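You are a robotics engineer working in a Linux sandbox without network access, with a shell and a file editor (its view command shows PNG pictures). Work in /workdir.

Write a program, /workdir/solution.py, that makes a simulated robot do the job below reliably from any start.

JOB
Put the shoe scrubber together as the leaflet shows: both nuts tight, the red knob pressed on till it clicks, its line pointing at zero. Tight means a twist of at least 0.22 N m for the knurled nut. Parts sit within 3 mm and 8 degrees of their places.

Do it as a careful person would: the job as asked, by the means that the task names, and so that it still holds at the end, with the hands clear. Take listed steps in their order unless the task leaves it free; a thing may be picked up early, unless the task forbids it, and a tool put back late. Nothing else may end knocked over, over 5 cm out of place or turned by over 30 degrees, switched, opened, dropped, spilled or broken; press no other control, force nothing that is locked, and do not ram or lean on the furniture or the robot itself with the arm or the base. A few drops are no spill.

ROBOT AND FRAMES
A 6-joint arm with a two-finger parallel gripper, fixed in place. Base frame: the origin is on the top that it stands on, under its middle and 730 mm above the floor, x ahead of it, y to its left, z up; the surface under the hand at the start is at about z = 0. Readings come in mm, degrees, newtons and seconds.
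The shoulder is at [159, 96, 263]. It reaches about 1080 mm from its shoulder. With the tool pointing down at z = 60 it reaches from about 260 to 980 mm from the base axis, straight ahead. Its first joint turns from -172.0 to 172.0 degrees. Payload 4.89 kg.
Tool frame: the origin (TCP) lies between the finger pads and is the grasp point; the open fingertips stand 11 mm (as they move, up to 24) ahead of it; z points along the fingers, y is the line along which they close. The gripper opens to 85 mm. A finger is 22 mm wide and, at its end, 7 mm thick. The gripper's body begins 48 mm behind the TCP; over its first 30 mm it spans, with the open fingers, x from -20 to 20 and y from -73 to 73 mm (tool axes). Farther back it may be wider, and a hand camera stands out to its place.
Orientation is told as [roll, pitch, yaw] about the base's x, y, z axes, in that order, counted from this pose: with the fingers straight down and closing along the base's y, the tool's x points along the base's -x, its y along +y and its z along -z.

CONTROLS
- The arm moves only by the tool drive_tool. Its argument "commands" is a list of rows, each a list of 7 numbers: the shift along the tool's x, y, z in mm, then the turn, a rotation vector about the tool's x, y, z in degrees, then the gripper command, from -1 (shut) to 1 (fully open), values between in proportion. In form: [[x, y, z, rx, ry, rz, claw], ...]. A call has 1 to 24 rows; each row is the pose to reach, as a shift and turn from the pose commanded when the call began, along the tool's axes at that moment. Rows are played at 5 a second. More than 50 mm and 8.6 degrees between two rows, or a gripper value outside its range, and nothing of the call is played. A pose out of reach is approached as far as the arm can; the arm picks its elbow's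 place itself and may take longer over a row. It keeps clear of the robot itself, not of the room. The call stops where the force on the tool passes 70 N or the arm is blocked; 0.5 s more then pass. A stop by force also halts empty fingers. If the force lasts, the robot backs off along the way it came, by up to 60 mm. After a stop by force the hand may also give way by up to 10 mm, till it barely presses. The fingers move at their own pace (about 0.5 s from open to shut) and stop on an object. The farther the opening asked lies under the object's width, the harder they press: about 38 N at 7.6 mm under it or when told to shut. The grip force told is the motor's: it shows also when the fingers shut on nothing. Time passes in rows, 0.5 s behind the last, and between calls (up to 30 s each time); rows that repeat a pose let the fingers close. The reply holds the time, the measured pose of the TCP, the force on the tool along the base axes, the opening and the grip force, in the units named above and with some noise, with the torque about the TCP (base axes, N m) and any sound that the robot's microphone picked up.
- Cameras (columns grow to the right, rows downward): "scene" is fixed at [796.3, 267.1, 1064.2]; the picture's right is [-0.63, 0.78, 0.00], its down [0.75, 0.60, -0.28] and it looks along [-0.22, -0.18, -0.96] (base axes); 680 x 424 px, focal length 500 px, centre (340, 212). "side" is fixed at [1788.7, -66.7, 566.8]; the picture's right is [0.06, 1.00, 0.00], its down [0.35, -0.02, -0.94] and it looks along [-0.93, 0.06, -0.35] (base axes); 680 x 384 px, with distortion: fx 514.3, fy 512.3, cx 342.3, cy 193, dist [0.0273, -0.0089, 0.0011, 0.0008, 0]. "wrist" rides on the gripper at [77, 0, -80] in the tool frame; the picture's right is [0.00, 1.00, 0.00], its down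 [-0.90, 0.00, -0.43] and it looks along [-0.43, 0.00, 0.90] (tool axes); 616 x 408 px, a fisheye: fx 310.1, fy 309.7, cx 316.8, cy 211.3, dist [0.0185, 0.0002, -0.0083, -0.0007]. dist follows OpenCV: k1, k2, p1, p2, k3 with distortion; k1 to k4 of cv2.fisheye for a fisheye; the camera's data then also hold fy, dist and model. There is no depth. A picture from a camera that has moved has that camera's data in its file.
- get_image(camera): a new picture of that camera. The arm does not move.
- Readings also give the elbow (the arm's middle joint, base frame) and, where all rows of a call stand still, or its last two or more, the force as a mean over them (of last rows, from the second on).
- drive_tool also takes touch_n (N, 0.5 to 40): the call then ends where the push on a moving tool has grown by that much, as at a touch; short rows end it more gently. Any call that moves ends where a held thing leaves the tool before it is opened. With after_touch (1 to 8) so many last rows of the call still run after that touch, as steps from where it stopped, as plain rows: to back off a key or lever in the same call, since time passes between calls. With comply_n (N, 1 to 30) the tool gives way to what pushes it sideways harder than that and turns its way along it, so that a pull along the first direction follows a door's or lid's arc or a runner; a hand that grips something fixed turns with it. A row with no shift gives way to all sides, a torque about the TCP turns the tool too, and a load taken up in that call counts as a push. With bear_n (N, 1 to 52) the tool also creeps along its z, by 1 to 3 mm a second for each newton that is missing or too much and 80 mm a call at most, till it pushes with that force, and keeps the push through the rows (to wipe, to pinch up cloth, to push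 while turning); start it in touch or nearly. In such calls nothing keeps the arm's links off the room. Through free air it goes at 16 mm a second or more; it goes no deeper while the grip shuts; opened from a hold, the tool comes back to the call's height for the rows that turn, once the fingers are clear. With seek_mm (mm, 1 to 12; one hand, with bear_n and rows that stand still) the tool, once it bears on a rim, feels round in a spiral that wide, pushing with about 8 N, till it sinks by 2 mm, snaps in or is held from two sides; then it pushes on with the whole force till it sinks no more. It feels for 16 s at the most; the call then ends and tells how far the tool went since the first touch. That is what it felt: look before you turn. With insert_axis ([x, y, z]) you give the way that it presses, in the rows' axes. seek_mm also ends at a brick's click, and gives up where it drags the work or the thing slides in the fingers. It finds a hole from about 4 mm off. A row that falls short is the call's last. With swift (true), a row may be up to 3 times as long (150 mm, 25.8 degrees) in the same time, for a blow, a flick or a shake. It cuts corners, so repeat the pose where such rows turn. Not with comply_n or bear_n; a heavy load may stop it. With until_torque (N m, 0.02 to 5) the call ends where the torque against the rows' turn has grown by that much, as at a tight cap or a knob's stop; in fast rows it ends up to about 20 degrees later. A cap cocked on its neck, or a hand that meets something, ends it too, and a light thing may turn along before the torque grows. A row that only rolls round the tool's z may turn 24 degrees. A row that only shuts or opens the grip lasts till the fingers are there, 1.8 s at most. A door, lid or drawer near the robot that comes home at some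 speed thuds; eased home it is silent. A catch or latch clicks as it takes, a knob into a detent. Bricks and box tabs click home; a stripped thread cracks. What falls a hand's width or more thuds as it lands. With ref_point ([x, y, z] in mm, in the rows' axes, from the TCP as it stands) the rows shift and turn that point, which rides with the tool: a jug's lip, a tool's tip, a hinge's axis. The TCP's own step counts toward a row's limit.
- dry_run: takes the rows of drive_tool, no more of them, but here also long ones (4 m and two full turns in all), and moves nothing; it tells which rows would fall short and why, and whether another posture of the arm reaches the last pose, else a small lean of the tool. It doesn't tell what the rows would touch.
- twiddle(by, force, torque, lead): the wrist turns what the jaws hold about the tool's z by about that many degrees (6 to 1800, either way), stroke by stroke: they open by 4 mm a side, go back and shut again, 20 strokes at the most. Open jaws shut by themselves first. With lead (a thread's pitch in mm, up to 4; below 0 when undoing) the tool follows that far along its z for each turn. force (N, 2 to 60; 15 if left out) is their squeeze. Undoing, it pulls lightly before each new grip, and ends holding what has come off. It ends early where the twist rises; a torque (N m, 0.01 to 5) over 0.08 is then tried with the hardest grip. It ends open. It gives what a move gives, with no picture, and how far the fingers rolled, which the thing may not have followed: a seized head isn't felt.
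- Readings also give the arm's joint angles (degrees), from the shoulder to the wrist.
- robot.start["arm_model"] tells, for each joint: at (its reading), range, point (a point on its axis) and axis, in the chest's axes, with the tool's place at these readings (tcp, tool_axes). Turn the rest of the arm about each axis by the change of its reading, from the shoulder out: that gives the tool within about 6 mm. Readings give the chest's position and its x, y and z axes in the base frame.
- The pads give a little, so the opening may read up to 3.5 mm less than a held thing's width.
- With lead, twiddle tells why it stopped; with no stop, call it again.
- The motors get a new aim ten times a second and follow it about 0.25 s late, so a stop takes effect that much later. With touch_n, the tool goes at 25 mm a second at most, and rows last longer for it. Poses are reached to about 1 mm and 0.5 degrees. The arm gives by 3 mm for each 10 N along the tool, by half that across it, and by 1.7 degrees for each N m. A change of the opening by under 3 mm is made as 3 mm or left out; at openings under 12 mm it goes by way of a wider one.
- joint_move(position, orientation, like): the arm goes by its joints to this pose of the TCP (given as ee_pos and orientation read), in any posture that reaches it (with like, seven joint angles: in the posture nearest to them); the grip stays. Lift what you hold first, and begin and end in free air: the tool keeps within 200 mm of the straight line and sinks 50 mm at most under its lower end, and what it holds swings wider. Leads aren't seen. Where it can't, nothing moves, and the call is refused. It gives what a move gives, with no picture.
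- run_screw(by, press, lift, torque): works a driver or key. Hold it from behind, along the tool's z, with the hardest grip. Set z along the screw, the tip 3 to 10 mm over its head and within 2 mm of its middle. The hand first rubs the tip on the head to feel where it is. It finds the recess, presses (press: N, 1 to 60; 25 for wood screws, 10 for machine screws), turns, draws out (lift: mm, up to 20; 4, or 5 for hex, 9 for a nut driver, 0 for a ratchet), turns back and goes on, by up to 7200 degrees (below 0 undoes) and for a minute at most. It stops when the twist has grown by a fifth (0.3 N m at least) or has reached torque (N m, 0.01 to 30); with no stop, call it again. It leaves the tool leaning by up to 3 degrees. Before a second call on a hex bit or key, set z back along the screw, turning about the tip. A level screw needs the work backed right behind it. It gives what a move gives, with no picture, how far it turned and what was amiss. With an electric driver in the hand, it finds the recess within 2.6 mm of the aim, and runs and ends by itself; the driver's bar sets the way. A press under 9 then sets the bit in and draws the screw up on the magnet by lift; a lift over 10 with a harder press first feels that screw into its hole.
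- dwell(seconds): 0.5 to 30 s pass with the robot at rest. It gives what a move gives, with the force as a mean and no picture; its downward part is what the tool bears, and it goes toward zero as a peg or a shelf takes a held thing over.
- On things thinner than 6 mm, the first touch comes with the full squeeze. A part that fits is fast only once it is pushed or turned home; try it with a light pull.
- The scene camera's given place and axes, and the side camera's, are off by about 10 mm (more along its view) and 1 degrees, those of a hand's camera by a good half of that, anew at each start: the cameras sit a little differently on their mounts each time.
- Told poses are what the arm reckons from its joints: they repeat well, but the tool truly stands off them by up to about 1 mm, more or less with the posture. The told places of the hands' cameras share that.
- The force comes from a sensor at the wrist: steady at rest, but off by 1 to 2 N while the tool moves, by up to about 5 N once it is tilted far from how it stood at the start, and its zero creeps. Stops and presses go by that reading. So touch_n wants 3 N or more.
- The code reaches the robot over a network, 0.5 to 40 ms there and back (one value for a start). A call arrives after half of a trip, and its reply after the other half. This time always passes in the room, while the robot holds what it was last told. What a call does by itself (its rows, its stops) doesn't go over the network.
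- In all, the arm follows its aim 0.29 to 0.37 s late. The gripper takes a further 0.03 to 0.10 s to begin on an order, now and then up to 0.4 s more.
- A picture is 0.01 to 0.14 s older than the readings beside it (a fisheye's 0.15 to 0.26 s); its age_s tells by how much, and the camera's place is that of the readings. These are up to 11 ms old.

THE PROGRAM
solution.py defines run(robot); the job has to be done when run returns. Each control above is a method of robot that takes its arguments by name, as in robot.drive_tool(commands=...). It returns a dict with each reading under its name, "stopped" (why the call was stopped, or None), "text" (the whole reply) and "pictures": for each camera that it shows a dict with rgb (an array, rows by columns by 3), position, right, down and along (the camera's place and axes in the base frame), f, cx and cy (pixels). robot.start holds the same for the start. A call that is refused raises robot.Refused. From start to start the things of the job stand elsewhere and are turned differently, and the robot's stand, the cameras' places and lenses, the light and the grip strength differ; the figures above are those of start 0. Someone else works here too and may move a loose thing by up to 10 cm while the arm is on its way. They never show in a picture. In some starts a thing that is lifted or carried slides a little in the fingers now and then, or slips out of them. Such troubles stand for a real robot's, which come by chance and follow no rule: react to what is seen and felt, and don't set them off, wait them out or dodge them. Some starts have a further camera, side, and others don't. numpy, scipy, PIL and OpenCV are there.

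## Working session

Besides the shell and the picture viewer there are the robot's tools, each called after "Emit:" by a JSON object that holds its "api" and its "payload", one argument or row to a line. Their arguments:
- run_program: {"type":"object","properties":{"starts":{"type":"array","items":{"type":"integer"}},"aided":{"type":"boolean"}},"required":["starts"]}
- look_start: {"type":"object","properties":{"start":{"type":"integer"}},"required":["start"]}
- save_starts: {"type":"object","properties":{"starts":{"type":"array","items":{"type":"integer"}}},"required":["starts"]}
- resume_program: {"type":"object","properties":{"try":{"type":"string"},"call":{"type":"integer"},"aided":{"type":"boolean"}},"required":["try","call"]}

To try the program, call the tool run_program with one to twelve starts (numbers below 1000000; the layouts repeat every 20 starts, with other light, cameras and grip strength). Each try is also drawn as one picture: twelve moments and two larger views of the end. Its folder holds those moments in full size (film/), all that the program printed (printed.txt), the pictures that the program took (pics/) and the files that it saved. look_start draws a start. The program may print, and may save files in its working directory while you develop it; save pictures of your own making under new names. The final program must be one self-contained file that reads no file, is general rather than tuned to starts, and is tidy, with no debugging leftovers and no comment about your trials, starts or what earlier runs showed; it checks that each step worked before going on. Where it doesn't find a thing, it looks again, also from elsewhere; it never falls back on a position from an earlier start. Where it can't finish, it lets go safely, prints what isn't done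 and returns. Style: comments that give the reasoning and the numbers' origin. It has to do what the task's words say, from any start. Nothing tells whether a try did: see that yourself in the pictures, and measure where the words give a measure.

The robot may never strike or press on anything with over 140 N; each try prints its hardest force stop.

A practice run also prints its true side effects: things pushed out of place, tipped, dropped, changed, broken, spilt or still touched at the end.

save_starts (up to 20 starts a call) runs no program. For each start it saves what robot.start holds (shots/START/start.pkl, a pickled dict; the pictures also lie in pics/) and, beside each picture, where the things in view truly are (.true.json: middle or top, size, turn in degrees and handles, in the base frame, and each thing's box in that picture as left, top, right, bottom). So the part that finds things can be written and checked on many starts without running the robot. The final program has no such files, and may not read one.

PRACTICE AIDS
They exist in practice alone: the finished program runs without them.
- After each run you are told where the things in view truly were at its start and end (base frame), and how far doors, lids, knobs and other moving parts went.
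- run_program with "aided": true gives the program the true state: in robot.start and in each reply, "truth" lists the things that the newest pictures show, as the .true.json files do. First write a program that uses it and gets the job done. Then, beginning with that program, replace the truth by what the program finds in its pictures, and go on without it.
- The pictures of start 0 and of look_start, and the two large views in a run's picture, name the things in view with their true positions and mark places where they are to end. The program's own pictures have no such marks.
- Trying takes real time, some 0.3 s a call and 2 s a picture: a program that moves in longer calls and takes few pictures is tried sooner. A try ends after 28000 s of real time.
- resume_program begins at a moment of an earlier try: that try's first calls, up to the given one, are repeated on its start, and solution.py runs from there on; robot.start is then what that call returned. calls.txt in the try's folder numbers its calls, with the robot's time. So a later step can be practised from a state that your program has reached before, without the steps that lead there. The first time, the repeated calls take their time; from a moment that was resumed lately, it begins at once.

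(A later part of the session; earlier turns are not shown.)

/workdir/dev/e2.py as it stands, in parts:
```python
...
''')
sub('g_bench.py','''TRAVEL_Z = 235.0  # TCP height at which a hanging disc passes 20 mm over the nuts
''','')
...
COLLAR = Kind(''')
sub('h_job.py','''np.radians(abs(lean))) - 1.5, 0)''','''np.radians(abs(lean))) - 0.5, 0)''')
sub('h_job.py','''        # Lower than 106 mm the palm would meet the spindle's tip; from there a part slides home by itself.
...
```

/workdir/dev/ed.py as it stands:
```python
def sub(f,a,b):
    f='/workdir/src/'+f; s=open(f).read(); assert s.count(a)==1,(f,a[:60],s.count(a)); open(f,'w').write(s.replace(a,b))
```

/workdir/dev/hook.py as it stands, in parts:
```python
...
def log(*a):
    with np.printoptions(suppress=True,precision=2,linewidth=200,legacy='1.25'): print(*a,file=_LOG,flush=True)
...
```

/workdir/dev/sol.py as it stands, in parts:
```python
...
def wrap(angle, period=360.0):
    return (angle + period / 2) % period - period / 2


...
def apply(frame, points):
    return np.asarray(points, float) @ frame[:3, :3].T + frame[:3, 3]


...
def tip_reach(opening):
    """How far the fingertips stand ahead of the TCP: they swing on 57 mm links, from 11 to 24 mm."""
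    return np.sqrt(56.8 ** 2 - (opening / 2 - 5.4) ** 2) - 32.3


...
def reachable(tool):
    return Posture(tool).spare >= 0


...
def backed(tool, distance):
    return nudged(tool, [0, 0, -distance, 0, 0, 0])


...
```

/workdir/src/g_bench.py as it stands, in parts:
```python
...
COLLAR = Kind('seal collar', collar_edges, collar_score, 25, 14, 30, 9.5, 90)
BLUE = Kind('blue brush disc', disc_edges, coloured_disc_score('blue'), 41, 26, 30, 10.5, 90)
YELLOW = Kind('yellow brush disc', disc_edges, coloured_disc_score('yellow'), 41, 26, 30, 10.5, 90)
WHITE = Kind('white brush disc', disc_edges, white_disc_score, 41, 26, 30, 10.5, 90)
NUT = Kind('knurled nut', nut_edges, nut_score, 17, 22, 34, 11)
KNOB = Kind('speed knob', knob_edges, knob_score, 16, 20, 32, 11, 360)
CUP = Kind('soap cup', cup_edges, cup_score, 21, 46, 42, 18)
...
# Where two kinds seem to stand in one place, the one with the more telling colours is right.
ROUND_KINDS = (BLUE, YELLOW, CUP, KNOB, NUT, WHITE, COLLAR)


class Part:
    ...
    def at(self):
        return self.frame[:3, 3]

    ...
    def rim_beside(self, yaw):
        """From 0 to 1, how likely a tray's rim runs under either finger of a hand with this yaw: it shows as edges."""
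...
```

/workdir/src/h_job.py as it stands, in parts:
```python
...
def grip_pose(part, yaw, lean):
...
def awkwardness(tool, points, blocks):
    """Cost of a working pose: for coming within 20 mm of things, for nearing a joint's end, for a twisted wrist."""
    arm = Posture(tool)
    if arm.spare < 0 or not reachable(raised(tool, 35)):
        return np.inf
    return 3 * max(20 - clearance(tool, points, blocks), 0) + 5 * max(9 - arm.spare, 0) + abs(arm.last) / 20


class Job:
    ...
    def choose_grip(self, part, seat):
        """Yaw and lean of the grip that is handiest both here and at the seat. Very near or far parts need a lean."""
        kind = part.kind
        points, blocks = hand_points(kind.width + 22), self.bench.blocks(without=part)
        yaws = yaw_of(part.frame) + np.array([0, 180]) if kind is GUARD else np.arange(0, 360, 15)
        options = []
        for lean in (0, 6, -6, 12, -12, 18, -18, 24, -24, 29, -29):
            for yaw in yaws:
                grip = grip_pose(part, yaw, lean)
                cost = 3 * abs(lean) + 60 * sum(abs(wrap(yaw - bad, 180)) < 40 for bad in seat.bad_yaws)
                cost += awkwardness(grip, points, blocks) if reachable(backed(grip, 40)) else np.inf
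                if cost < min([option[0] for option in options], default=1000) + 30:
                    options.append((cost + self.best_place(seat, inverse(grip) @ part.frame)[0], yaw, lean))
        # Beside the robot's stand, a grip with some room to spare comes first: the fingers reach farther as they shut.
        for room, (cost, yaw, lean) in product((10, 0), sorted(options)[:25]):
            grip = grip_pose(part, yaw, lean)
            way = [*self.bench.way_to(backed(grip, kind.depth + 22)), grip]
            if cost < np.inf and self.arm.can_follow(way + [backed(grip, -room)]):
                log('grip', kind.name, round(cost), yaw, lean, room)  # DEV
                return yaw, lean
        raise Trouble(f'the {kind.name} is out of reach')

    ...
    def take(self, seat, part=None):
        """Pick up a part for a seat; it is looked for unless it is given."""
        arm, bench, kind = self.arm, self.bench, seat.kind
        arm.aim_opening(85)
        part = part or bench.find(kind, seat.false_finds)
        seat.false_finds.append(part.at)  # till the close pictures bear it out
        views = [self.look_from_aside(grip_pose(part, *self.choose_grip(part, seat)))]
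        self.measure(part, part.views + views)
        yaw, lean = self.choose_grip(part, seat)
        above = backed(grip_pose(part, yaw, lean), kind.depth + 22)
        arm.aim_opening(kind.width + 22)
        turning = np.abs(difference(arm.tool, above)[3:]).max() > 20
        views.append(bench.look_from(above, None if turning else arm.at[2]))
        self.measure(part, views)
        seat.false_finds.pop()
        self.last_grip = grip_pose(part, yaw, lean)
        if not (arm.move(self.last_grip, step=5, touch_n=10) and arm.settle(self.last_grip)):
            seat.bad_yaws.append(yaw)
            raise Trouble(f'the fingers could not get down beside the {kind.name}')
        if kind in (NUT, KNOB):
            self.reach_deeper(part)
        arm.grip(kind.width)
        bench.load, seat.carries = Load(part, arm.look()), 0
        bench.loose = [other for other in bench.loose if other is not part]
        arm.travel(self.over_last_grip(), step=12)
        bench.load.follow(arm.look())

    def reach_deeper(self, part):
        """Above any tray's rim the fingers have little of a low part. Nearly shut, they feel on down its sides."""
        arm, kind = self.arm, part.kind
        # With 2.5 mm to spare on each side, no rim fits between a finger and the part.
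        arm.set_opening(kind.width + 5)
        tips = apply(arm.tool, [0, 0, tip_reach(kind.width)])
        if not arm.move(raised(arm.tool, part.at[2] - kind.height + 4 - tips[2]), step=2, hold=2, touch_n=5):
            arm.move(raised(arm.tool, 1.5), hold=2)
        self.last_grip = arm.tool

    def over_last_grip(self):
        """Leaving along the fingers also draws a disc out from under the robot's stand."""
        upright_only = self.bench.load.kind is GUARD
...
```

```bash
cd /workdir/dev; python3 - <<'E'
from ed import sub
sub('h_job.py',"""        options = []
        for lean in (0, 6, -6, 12, -12, 18, -18, 24, -24, 29, -29):
            for yaw in yaws:
                grip = grip_pose(part, yaw, lean)
                cost = 3 * abs(lean) + 60 * sum(abs(wrap(yaw - bad, 180)) < 40 for bad in seat.bad_yaws)
                cost += awkwardness(grip, points, blocks) if reachable(backed(grip, 40)) else np.inf
""","""        drawbacks = {yaw: 60 * sum(abs(wrap(yaw - bad, 180)) < 40 for bad in seat.bad_yaws)
                     + (25 * part.rim_beside(yaw) if kind in LOW_KINDS else 0) for yaw in yaws}
        options = []
        for lean in (0, 6, -6, 12, -12, 18, -18, 24, -24, 29, -29):
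            for yaw in yaws:
                grip = grip_pose(part, yaw, lean)
                cost = 3 * abs(lean) + drawbacks[yaw]
                cost += awkwardness(grip, points, blocks) if reachable(backed(grip, 40)) else np.inf
""")
sub('h_job.py',"if kind in (NUT, KNOB):\n            self.reach_deeper","if kind in LOW_KINDS:\n            self.reach_deeper")
sub('g_bench.py',"ROUND_KINDS = (BLUE, YELLOW, CUP, KNOB, NUT, WHITE, COLLAR)\n","ROUND_KINDS = (BLUE, YELLOW, CUP, KNOB, NUT, WHITE, COLLAR)\nLOW_KINDS = (NUT, KNOB)  # gripped by their sides, of which little stands above a tray's rim\n")
sub('h_job.py','''"""Above any tray's rim the fingers have little of a low part. Nearly shut, they feel on down its sides."""''','''"""From above any tray's rim, the nearly shut fingers feel on down the part's sides to 4 mm over its foot."""''')
sub('h_job.py',"""        self.last_grip = arm.tool

""","""        self.last_grip = arm.tool
        log('deeper', part.at[2] - apply(arm.tool, [0, 0, tip_reach(kind.width)])[2], part.at[2])  # DEV

""")
E
./build.sh; cp -r ../src ../tmp/src_ctx9b
```

```text
(no output)
```

Emit:
{"api": "run_program", "payload": {
  "starts": [280,341,216,222,233,245,238,249,231,257],
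  "aided": true
}}

```text
start 280: the program ran to its end; ended at 1057 s after 492 calls; force stops 0; side effects: none; picture: runs/044_start280/film.png
truly, at the start (base frame, mm): scrubber base middle [565.0, 65.0, 82.0], turned 59.0 degrees; seal collar middle [402.0, 192.0, 11.0], turned 135.0 degrees; blue brush disc middle [819.0, -223.0, 17.0], turned 150.0 degrees; yellow brush disc middle [809.0, -76.0, 17.0], turned 130.0 degrees; white brush disc middle [314.0, 151.0, 17.0], turned 145.0 degrees; seal collar middle [475.0, 234.0, 11.0], turned -11.0 degrees; blue brush disc middle [253.0, 238.0, 17.0], turned 110.0 degrees; yellow brush disc middle [740.0, -152.0, 17.0], turned 143.0 degrees; white brush disc middle [887.0, -147.0, 17.0], turned 116.0 degrees; splash guard middle [718.0, -256.0, 59.0], turned 138.0 degrees; soap cup middle [321.0, 309.0, 27.0], turned 125.0 degrees; knurled nut middle [361.0, 251.0, 15.0], turned 125.0 degrees; knurled nut middle [416.0, 339.0, 15.0], turned 62.0 degrees; speed knob middle [376.0, 420.0, 10.0], turned 152.0 degrees; shoe scrubber leaflet middle [337.0, -171.0, 133.0], turned 141.0 degrees; dark brush tray middle [793.0, -173.0, 9.0], turned 138.0 degrees
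truly, at the end (base frame, mm): scrubber base middle [564.0, 66.0, 82.0], turned 59.0 degrees; seal collar middle [524.0, -27.0, 65.0], turned 147.0 degrees; blue brush disc middle [591.0, 84.0, 85.0], turned 149.0 degrees; yellow brush disc middle [592.0, 84.0, 111.0], turned 149.0 degrees; white brush disc middle [524.0, -27.0, 137.0], turned 148.0 degrees; seal collar middle [592.0, 84.0, 65.0], turned -32.0 degrees; blue brush disc middle [524.0, -27.0, 85.0], turned 60.0 degrees; yellow brush disc middle [524.0, -28.0, 111.0], turned 149.0 degrees; white brush disc middle [592.0, 84.0, 137.0], turned 148.0 degrees; splash guard middle [493.0, 68.0, 113.0], turned -121.0 degrees; soap cup middle [592.0, 194.0, 81.0], turned -26.0 degrees; knurled nut middle [592.0, 84.0, 161.0], turned 140.0 degrees; knurled nut middle [524.0, -27.0, 161.0], turned 6.0 degrees; speed knob middle [662.0, 151.0, 70.0], turned 60.0 degrees; shoe scrubber leaflet middle [337.0, -171.0, 133.0], turned 141.0 degrees; dark parts tray middle [348.0, 239.0, 6.0], turned 125.0 degrees
The shoe scrubber is put together.

start 341: the program ran to its end; ended at 1161 s after 537 calls; force stops 0; side effects: none; picture: runs/044_start341/film.png
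truly, at the start (base frame, mm): scrubber base middle [609.0, 43.0, 82.0], turned 126.0 degrees; seal collar middle [418.0, 195.0, 11.0], turned 145.0 degrees; blue brush disc middle [844.0, -250.0, 17.0], turned 150.0 degrees; yellow brush disc middle [834.0, -103.0, 17.0], turned 130.0 degrees; white brush disc middle [338.0, 139.0, 17.0], turned 155.0 degrees; seal collar middle [471.0, 248.0, 11.0], turned 120.0 degrees; blue brush disc middle [263.0, 214.0, 17.0], turned 120.0 degrees; yellow brush disc middle [765.0, -179.0, 17.0], turned 143.0 degrees; white brush disc middle [912.0, -174.0, 17.0], turned 116.0 degrees; splash guard middle [742.0, -282.0, 59.0], turned 138.0 degrees; soap cup middle [317.0, 296.0, 27.0], turned 135.0 degrees; knurled nut middle [367.0, 246.0, 15.0], turned 135.0 degrees; knurled nut middle [420.0, 299.0, 15.0], turned 135.0 degrees; speed knob middle [349.0, 431.0, 10.0], turned 66.0 degrees; shoe scrubber leaflet middle [357.0, -168.0, 133.0], turned 136.0 degrees
truly, at the end (base frame, mm): scrubber base middle [609.0, 43.0, 82.0], turned 125.0 degrees; seal collar middle [678.0, -30.0, 65.0], turned 36.0 degrees; blue brush disc middle [603.0, 76.0, 85.0], turned -144.0 degrees; yellow brush disc middle [603.0, 76.0, 111.0], turned 125.0 degrees; white brush disc middle [603.0, 75.0, 137.0], turned 125.0 degrees; seal collar middle [603.0, 76.0, 65.0], turned 128.0 degrees; blue brush disc middle [678.0, -30.0, 85.0], turned 35.0 degrees; yellow brush disc middle [678.0, -30.0, 111.0], turned 125.0 degrees; white brush disc middle [678.0, -31.0, 137.0], turned 125.0 degrees; splash guard middle [579.0, -21.0, 113.0], turned 125.0 degrees; soap cup middle [503.0, 120.0, 81.0], turned 66.0 degrees; knurled nut middle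 [603.0, 76.0, 161.0], turned 128.0 degrees; knurled nut middle [678.0, -30.0, 161.0], turned 89.0 degrees; speed knob middle [570.0, 167.0, 70.0], turned 128.0 degrees; shoe scrubber leaflet middle [357.0, -168.0, 133.0], turned 136.0 degrees
Attempt 1: the blue brush disc is not where it was.
The shoe scrubber is put together.

start 216: the program ran to its end; ended at 1131 s after 522 calls; force stops 0; side effects: none; picture: runs/044_start216/film.png
truly, at the start (base frame, mm): scrubber base middle [515.0, 524.0, 82.0], turned 58.0 degrees; seal collar middle [261.0, 428.0, 11.0], turned -170.0 degrees; blue brush disc middle [900.0, 401.0, 17.0], turned -167.0 degrees; yellow brush disc middle [793.0, 502.0, 17.0], turned 173.0 degrees; white brush disc middle [243.0, 332.0, 17.0], turned -160.0 degrees; seal collar middle [261.0, 503.0, 11.0], turned 165.0 degrees; blue brush disc middle [137.0, 333.0, 17.0], turned 165.0 degrees; yellow brush disc middle [794.0, 400.0, 17.0], turned -174.0 degrees; white brush disc middle [899.0, 503.0, 17.0], turned 159.0 degrees; splash guard middle [848.0, 309.0, 59.0], turned -179.0 degrees; soap cup middle [118.0, 429.0, 27.0], turned 180.0 degrees; knurled nut middle [189.0, 429.0, 15.0], turned 180.0 degrees; knurled nut middle [166.0, 564.0, 13.0], turned -10.0 degrees; speed knob middle [115.0, 680.0, 10.0], turned 73.0 degrees; shoe scrubber leaflet middle [467.0, 110.0, 133.0], turned -169.0 degrees; dark parts tray middle [191.0, 411.0, 6.0], turned 180.0 degrees
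truly, at the end (base frame, mm): scrubber base middle [514.0, 524.0, 82.0], turned 58.0 degrees; seal collar middle [473.0, 432.0, 65.0], turned 146.0 degrees; blue brush disc middle [542.0, 542.0, 85.0], turned 148.0 degrees; yellow brush disc middle [473.0, 431.0, 111.0], turned 147.0 degrees; white brush disc middle [542.0, 541.0, 137.0], turned -123.0 degrees; seal collar middle [542.0, 542.0, 65.0], turned 148.0 degrees; blue brush disc middle [473.0, 432.0, 85.0], turned 144.0 degrees; yellow brush disc middle [542.0, 542.0, 111.0], turned -124.0 degrees; white brush disc middle [473.0, 431.0, 137.0], turned 147.0 degrees; splash guard middle [443.0, 527.0, 113.0], turned -122.0 degrees; soap cup middle [544.0, 651.0, 81.0], turned 13.0 degrees; knurled nut middle [542.0, 542.0, 161.0], turned 178.0 degrees; knurled nut middle [473.0, 431.0, 161.0], turned -80.0 degrees; speed knob middle [614.0, 608.0, 70.0], turned 57.0 degrees
The shoe scrubber is put together.

start 222: the program ran to its end; ended at 1082 s after 503 calls; force stops 0; side effects: none; picture: runs/044_start222/film.png
truly, at the start (base frame, mm): scrubber base middle [312.0, -489.0, 82.0], turned -11.0 degrees; seal collar middle [314.0, -693.0, 11.0], turned -78.0 degrees; blue brush disc middle [341.0, -102.0, 17.0], turned -71.0 degrees; yellow brush disc middle [253.0, -220.0, 17.0], turned -91.0 degrees; white brush disc middle [410.0, -707.0, 17.0], turned -68.0 degrees; seal collar middle [239.0, -695.0, 11.0], turned -103.0 degrees; blue brush disc middle [413.0, -813.0, 17.0], turned -103.0 degrees; yellow brush disc middle [354.0, -207.0, 17.0], turned -78.0 degrees; white brush disc middle [239.0, -115.0, 17.0], turned -105.0 degrees; splash guard middle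 [439.0, -143.0, 59.0], turned -83.0 degrees; soap cup middle [318.0, -836.0, 27.0], turned -88.0 degrees; knurled nut middle [316.0, -765.0, 15.0], turned -88.0 degrees; knurled nut middle [241.0, -767.0, 15.0], turned -88.0 degrees; speed knob middle [224.0, -862.0, 14.0], turned 76.0 degrees; shoe scrubber leaflet middle [640.0, -524.0, 133.0], turned -89.0 degrees; dark brush tray middle [327.0, -157.0, 9.0], turned -83.0 degrees
truly, at the end (base frame, mm): scrubber base middle [312.0, -488.0, 82.0], turned -11.0 degrees; seal collar middle [212.0, -483.0, 65.0], turned -101.0 degrees; blue brush disc middle [339.0, -508.0, 85.0], turned -103.0 degrees; yellow brush disc middle [339.0, -507.0, 111.0], turned -100.0 degrees; white brush disc middle [211.0, -483.0, 137.0], turned -102.0 degrees; seal collar middle [339.0, -508.0, 65.0], turned -100.0 degrees; blue brush disc middle [211.0, -483.0, 85.0], turned -102.0 degrees; yellow brush disc middle [211.0, -483.0, 111.0], turned -101.0 degrees; white brush disc middle [339.0, -508.0, 137.0], turned -102.0 degrees; splash guard middle [289.0, -421.0, 113.0], turned -11.0 degrees; soap cup middle [442.0, -471.0, 81.0], turned 157.0 degrees; knurled nut middle [339.0, -508.0, 161.0], turned -68.0 degrees; knurled nut middle [211.0, -483.0, 161.0], turned -123.0 degrees; speed knob middle [426.0, -551.0, 70.0], turned -12.0 degrees; shoe scrubber leaflet middle [640.0, -524.0, 133.0], turned -89.0 degrees; dark parts tray middle [335.0, -763.0, 6.0], turned -88.0 degrees
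The shoe scrubber is put together.

start 233: the program ran to its end; ended at 1152 s after 529 calls; force stops 0; side effects: none; picture: runs/044_start233/film.png
truly, at the start (base frame, mm): scrubber base middle [309.0, -438.0, 82.0], turned -162.0 degrees; seal collar middle [318.0, -730.0, 11.0], turned -90.0 degrees; blue brush disc middle [321.0, -107.0, 17.0], turned -72.0 degrees; yellow brush disc middle [231.0, -223.0, 17.0], turned -92.0 degrees; white brush disc middle [410.0, -763.0, 17.0], turned -80.0 degrees; seal collar middle [244.0, -717.0, 11.0], turned -115.0 degrees; blue brush disc middle [392.0, -867.0, 17.0], turned -115.0 degrees; yellow brush disc middle [332.0, -213.0, 17.0], turned -79.0 degrees; white brush disc middle [220.0, -118.0, 17.0], turned -106.0 degrees; splash guard middle [418.0, -150.0, 59.0], turned -84.0 degrees; soap cup middle [294.0, -871.0, 27.0], turned -100.0 degrees; knurled nut middle [306.0, -801.0, 15.0], turned -100.0 degrees; knurled nut middle [232.0, -788.0, 15.0], turned -100.0 degrees; speed knob middle [204.0, -870.0, 14.0], turned 59.0 degrees; dark parts tray middle [324.0, -802.0, 6.0], turned -100.0 degrees
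truly, at the end (base frame, mm): scrubber base middle [309.0, -437.0, 82.0], turned -162.0 degrees; seal collar middle [400.0, -393.0, 65.0], turned -73.0 degrees; blue brush disc middle [276.0, -433.0, 85.0], turned -70.0 degrees; yellow brush disc middle [277.0, -433.0, 111.0], turned -73.0 degrees; white brush disc middle [400.0, -393.0, 137.0], turned -73.0 degrees; seal collar middle [276.0, -433.0, 65.0], turned -71.0 degrees; blue brush disc middle [400.0, -393.0, 85.0], turned -72.0 degrees; yellow brush disc middle [400.0, -393.0, 111.0], turned -71.0 degrees; white brush disc middle [276.0, -433.0, 137.0], turned -72.0 degrees; splash guard middle [361.0, -485.0, 113.0], turned 18.0 degrees; soap cup middle [203.0, -514.0, 81.0], turned 7.0 degrees; knurled nut middle [276.0, -432.0, 161.0], turned -103.0 degrees; knurled nut middle [400.0, -393.0, 161.0], turned -63.0 degrees; speed knob middle [179.0, -436.0, 70.0], turned -162.0 degrees; shoe scrubber leaflet middle [645.0, -500.0, 133.0], turned -96.0 degrees; dark brush tray middle [307.0, -162.0, 9.0], turned -84.0 degrees
Attempt 1: the part slipped out of the fingers.
The shoe scrubber is put together.

start 245: the program ran to its end; ended at 1088 s after 499 calls; force stops 0; side effects: none; picture: runs/044_start245/film.png
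truly, at the start (base frame, mm): scrubber base middle [615.0, 11.0, 82.0], turned -159.0 degrees; seal collar middle [418.0, 195.0, 11.0], turned 145.0 degrees; blue brush disc middle [875.0, -270.0, 17.0], turned 157.0 degrees; yellow brush disc middle [848.0, -126.0, 17.0], turned 137.0 degrees; white brush disc middle [338.0, 139.0, 17.0], turned 155.0 degrees; seal collar middle [487.0, 247.0, 11.0], turned 74.0 degrees; blue brush disc middle [263.0, 214.0, 17.0], turned 120.0 degrees; yellow brush disc middle [789.0, -209.0, 17.0], turned 150.0 degrees; white brush disc middle [934.0, -187.0, 17.0], turned 123.0 degrees; splash guard middle [779.0, -315.0, 59.0], turned 145.0 degrees; soap cup middle [317.0, 296.0, 27.0], turned 135.0 degrees; knurled nut middle [367.0, 246.0, 15.0], turned 135.0 degrees; knurled nut middle [415.0, 348.0, 15.0], turned -14.0 degrees; speed knob middle [313.0, 395.0, 10.0], turned -42.0 degrees; shoe scrubber leaflet middle [360.0, -164.0, 133.0], turned 135.0 degrees
truly, at the end (base frame, mm): scrubber base middle [614.0, 12.0, 82.0], turned -159.0 degrees; seal collar middle [703.0, 61.0, 65.0], turned 110.0 degrees; blue brush disc middle [581.0, 14.0, 85.0], turned -160.0 degrees; yellow brush disc middle [582.0, 14.0, 111.0], turned 111.0 degrees; white brush disc middle [703.0, 61.0, 137.0], turned 110.0 degrees; seal collar middle [581.0, 15.0, 65.0], turned 24.0 degrees; blue brush disc middle [703.0, 61.0, 85.0], turned 114.0 degrees; yellow brush disc middle [703.0, 61.0, 111.0], turned -160.0 degrees; white brush disc middle [581.0, 15.0, 137.0], turned 110.0 degrees; splash guard middle [669.0, -34.0, 113.0], turned -159.0 degrees; soap cup middle [514.0, -71.0, 81.0], turned 131.0 degrees; knurled nut middle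 [703.0, 61.0, 161.0], turned 129.0 degrees; knurled nut middle [581.0, 15.0, 161.0], turned 0.0 degrees; speed knob middle [484.0, 5.0, 70.0], turned -160.0 degrees; shoe scrubber leaflet middle [360.0, -164.0, 133.0], turned 135.0 degrees
The shoe scrubber is put together.

start 238: the program ran to its end; ended at 1686 s after 784 calls; force stops 0; side effects: none; picture: runs/044_start238/film.png
truly, at the start (base frame, mm): scrubber base middle [324.0, 39.0, 82.0], turned -8.0 degrees; seal collar middle [317.0, -190.0, 11.0], turned -80.0 degrees; blue brush disc middle [346.0, 460.0, 17.0], turned -79.0 degrees; yellow brush disc middle [243.0, 355.0, 17.0], turned -99.0 degrees; white brush disc middle [413.0, -207.0, 17.0], turned -70.0 degrees; seal collar middle [242.0, -190.0, 11.0], turned -105.0 degrees; blue brush disc middle [413.0, -313.0, 17.0], turned -105.0 degrees; yellow brush disc middle [345.0, 354.0, 17.0], turned -86.0 degrees; white brush disc middle [244.0, 461.0, 17.0], turned -113.0 degrees; splash guard middle [437.0, 406.0, 59.0], turned -91.0 degrees; soap cup middle [317.0, -333.0, 27.0], turned -90.0 degrees; knurled nut middle [317.0, -262.0, 15.0], turned -90.0 degrees; knurled nut middle [242.0, -262.0, 15.0], turned -90.0 degrees; speed knob middle [102.0, -310.0, 10.0], turned 165.0 degrees; shoe scrubber leaflet middle [650.0, 29.0, 133.0], turned -94.0 degrees; dark parts tray middle [335.0, -260.0, 6.0], turned -90.0 degrees
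truly, at the end (base frame, mm): scrubber base middle [363.0, 47.0, 82.0], turned -7.0 degrees; seal collar middle [262.0, 45.0, 65.0], turned -5.0 degrees; blue brush disc middle [391.0, 30.0, 85.0], turned -97.0 degrees; yellow brush disc middle [262.0, 45.0, 111.0], turned 172.0 degrees; white brush disc middle [262.0, 46.0, 137.0], turned -7.0 degrees; seal collar middle [390.0, 30.0, 65.0], turned -8.0 degrees; blue brush disc middle [262.0, 46.0, 85.0], turned -99.0 degrees; yellow brush disc middle [391.0, 30.0, 111.0], turned -97.0 degrees; white brush disc middle [391.0, 30.0, 137.0], turned 173.0 degrees; splash guard middle [335.0, 114.0, 113.0], turned 173.0 degrees; soap cup middle [491.0, 75.0, 81.0], turned -172.0 degrees; knurled nut middle [262.0, 46.0, 161.0], turned 45.0 degrees; knurled nut middle [391.0, 30.0, 161.0], turned -60.0 degrees; speed knob middle [481.0, -7.0, 70.0], turned -7.0 degrees; shoe scrubber leaflet middle [650.0, 29.0, 133.0], turned -94.0 degrees
The shoe scrubber is put together.

start 249: the program ran to its end; ended at 1191 s after 545 calls; force stops 0; side effects: none; picture: runs/044_start249/film.png
truly, at the start (base frame, mm): scrubber base middle [337.0, 43.0, 82.0], turned 96.0 degrees; seal collar middle [328.0, -210.0, 11.0], turned -89.0 degrees; blue brush disc middle [321.0, 429.0, 17.0], turned -74.0 degrees; yellow brush disc middle [226.0, 316.0, 17.0], turned -94.0 degrees; white brush disc middle [420.0, -241.0, 17.0], turned -79.0 degrees; seal collar middle [254.0, -198.0, 11.0], turned -114.0 degrees; blue brush disc middle [404.0, -346.0, 17.0], turned -114.0 degrees; yellow brush disc middle [327.0, 323.0, 17.0], turned -81.0 degrees; white brush disc middle [219.0, 422.0, 17.0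], turned -108.0 degrees; splash guard middle [416.0, 382.0, 59.0], turned -86.0 degrees; soap cup middle [306.0, -351.0, 27.0], turned -99.0 degrees; knurled nut middle [317.0, -281.0, 15.0], turned -99.0 degrees; knurled nut middle [221.0, -277.0, 15.0], turned -130.0 degrees; speed knob middle [230.0, -353.0, 14.0], turned -164.0 degrees; shoe scrubber leaflet middle [633.0, 0.0, 133.0], turned -82.0 degrees
truly, at the end (base frame, mm): scrubber base middle [336.0, 43.0, 82.0], turned 96.0 degrees; blue brush disc middle [346.0, 74.0, 85.0], turned -175.0 degrees; yellow brush disc middle [359.0, -55.0, 111.0], turned -174.0 degrees; white brush disc middle [359.0, -55.0, 137.0], turned -84.0 degrees; seal collar middle [347.0, 75.0, 65.0], turned 8.0 degrees; blue brush disc middle [359.0, -55.0, 85.0], turned -83.0 degrees; yellow brush disc middle [347.0, 75.0, 111.0], turned -83.0 degrees; white brush disc middle [347.0, 74.0, 137.0], turned -173.0 degrees; splash guard middle [278.0, 3.0, 113.0], turned -84.0 degrees; soap cup middle [282.0, 163.0, 81.0], turned -93.0 degrees; knurled nut middle [359.0, -55.0, 161.0], turned -69.0 degrees; knurled nut middle [347.0, 74.0, 161.0], turned -137.0 degrees; speed knob middle [364.0, 171.0, 70.0], turned 93.0 degrees; shoe scrubber leaflet middle [633.0, 0.0, 133.0], turned -82.0 degrees
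Attempt 1: the seal collar is not where it was.
The shoe scrubber is put together.

start 231: the program ran to its end; ended at 1117 s after 528 calls; force stops 0; side effects: none; picture: runs/044_start231/film.png
truly, at the start (base frame, mm): scrubber base middle [477.0, 454.0, 82.0], turned -86.0 degrees; seal collar middle [260.0, 432.0, 11.0], turned -170.0 degrees; blue brush disc middle [860.0, 411.0, 17.0], turned -175.0 degrees; yellow brush disc middle [767.0, 525.0, 17.0], turned 165.0 degrees; white brush disc middle [243.0, 336.0, 17.0], turned -160.0 degrees; seal collar middle [260.0, 507.0, 11.0], turned 165.0 degrees; blue brush disc middle [137.0, 336.0, 17.0], turned 165.0 degrees; yellow brush disc middle [755.0, 423.0, 17.0], turned 178.0 degrees; white brush disc middle [872.0, 512.0, 17.0], turned 151.0 degrees; splash guard middle [797.0, 326.0, 59.0], turned 173.0 degrees; soap cup middle [117.0, 432.0, 27.0], turned 180.0 degrees; knurled nut middle [188.0, 432.0, 15.0], turned 180.0 degrees; knurled nut middle [189.0, 527.0, 15.0], turned 144.0 degrees; speed knob middle [53.0, 606.0, 10.0], turned -67.0 degrees; shoe scrubber leaflet middle [422.0, 137.0, 133.0], turned 179.0 degrees; dark parts tray middle [190.0, 414.0, 6.0], turned 180.0 degrees
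truly, at the end (base frame, mm): scrubber base middle [476.0, 454.0, 82.0], turned -86.0 degrees; seal collar middle [455.0, 553.0, 65.0], turned -174.0 degrees; blue brush disc middle [455.0, 553.0, 85.0], turned -86.0 degrees; yellow brush disc middle [465.0, 423.0, 111.0], turned -176.0 degrees; white brush disc middle [465.0, 423.0, 137.0], turned -177.0 degrees; seal collar middle [464.0, 423.0, 65.0], turned -175.0 degrees; blue brush disc middle [464.0, 423.0, 85.0], turned -174.0 degrees; yellow brush disc middle [456.0, 553.0, 111.0], turned -176.0 degrees; white brush disc middle [456.0, 553.0, 137.0], turned -176.0 degrees; splash guard middle [535.0, 494.0, 113.0], turned -86.0 degrees; soap cup middle [527.0, 333.0, 81.0], turned -146.0 degrees; knurled nut middle [455.0, 553.0, 161.0], turned -161.0 degrees; knurled nut middle [464.0, 423.0, 161.0], turned 73.0 degrees; speed knob middle [445.0, 328.0, 70.0], turned -86.0 degrees; shoe scrubber leaflet middle [422.0, 137.0, 133.0], turned 179.0 degrees; dark parts tray middle [190.0, 414.0, 6.0], turned 180.0 degrees
The shoe scrubber is put together.

start 257: the program ran to its end; ended at 1133 s after 510 calls; force stops 0; side effects: none; picture: runs/044_start257/film.png
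truly, at the start (base frame, mm): scrubber base middle [232.0, -483.0, 82.0], turned -160.0 degrees; seal collar middle [275.0, -748.0, 11.0], turned -84.0 degrees; blue brush disc middle [306.0, -146.0, 17.0], turned -81.0 degrees; yellow brush disc middle [199.0, -247.0, 17.0], turned -101.0 degrees; white brush disc middle [370.0, -771.0, 17.0], turned -74.0 degrees; seal collar middle [202.0, -727.0, 11.0], turned -71.0 degrees; blue brush disc middle [363.0, -877.0, 17.0], turned -109.0 degrees; yellow brush disc middle [301.0, -252.0, 17.0], turned -88.0 degrees; white brush disc middle [205.0, -141.0, 17.0], turned -115.0 degrees; splash guard middle [395.0, -205.0, 59.0], turned -93.0 degrees; soap cup middle [266.0, -891.0, 27.0], turned -94.0 degrees; knurled nut middle [270.0, -820.0, 15.0], turned -94.0 degrees; knurled nut middle [4.0, -833.0, 11.0], turned -108.0 degrees; speed knob middle [200.0, -869.0, 14.0], turned -26.0 degrees
truly, at the end (base frame, mm): scrubber base middle [232.0, -482.0, 82.0], turned -160.0 degrees; seal collar middle [321.0, -435.0, 65.0], turned -71.0 degrees; blue brush disc middle [199.0, -479.0, 85.0], turned -71.0 degrees; yellow brush disc middle [199.0, -480.0, 111.0], turned -70.0 degrees; white brush disc middle [321.0, -436.0, 137.0], turned -70.0 degrees; seal collar middle [199.0, -479.0, 65.0], turned -67.0 degrees; blue brush disc middle [321.0, -435.0, 85.0], turned -68.0 degrees; yellow brush disc middle [321.0, -435.0, 111.0], turned -70.0 degrees; white brush disc middle [199.0, -479.0, 137.0], turned -159.0 degrees; splash guard middle [286.0, -529.0, 113.0], turned -160.0 degrees; soap cup middle [129.0, -564.0, 81.0], turned 1.0 degrees; knurled nut middle [199.0, -479.0, 161.0], turned -102.0 degrees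; knurled nut middle [321.0, -435.0, 161.0], turned -49.0 degrees; speed knob middle [102.0, -487.0, 70.0], turned -161.0 degrees; shoe scrubber leaflet middle [586.0, -568.0, 133.0], turned -89.0 degrees; dark brush tray middle [284.0, -198.0, 9.0], turned -93.0 degrees
The shoe scrubber is put together.
```

```bash
cd /workdir; ls; ls runs | tail -15; cat dev/build.sh; wc -l src/*.py
```

```text
__pycache__
dev
pics
runs
shots
solution.py
src
start0
tmp
041_start309
041_start313
041_start314
042_start280
043_start280
044_start216
044_start222
044_start231
044_start233
044_start238
044_start245
044_start249
044_start257
044_start280
044_start341
#!/bin/bash
# dev/sol.py: library with DEV lines; solution.py: dev build (default) or clean final build ("final")
cd /workdir; cat src/*.py > dev/sol.py
if [ "$1" = final ]; then grep -v '  # DEV$' dev/sol.py > solution.py; else cat dev/sol.py dev/hook.py $1 > solution.py; fi
    78 src/a_head.py
   161 src/b_view.py
   183 src/c_fit.py
    83 src/d_models.py
   179 src/e_find.py
   286 src/f_arm.py
   433 src/g_bench.py
   621 src/h_job.py
  2024 total
```

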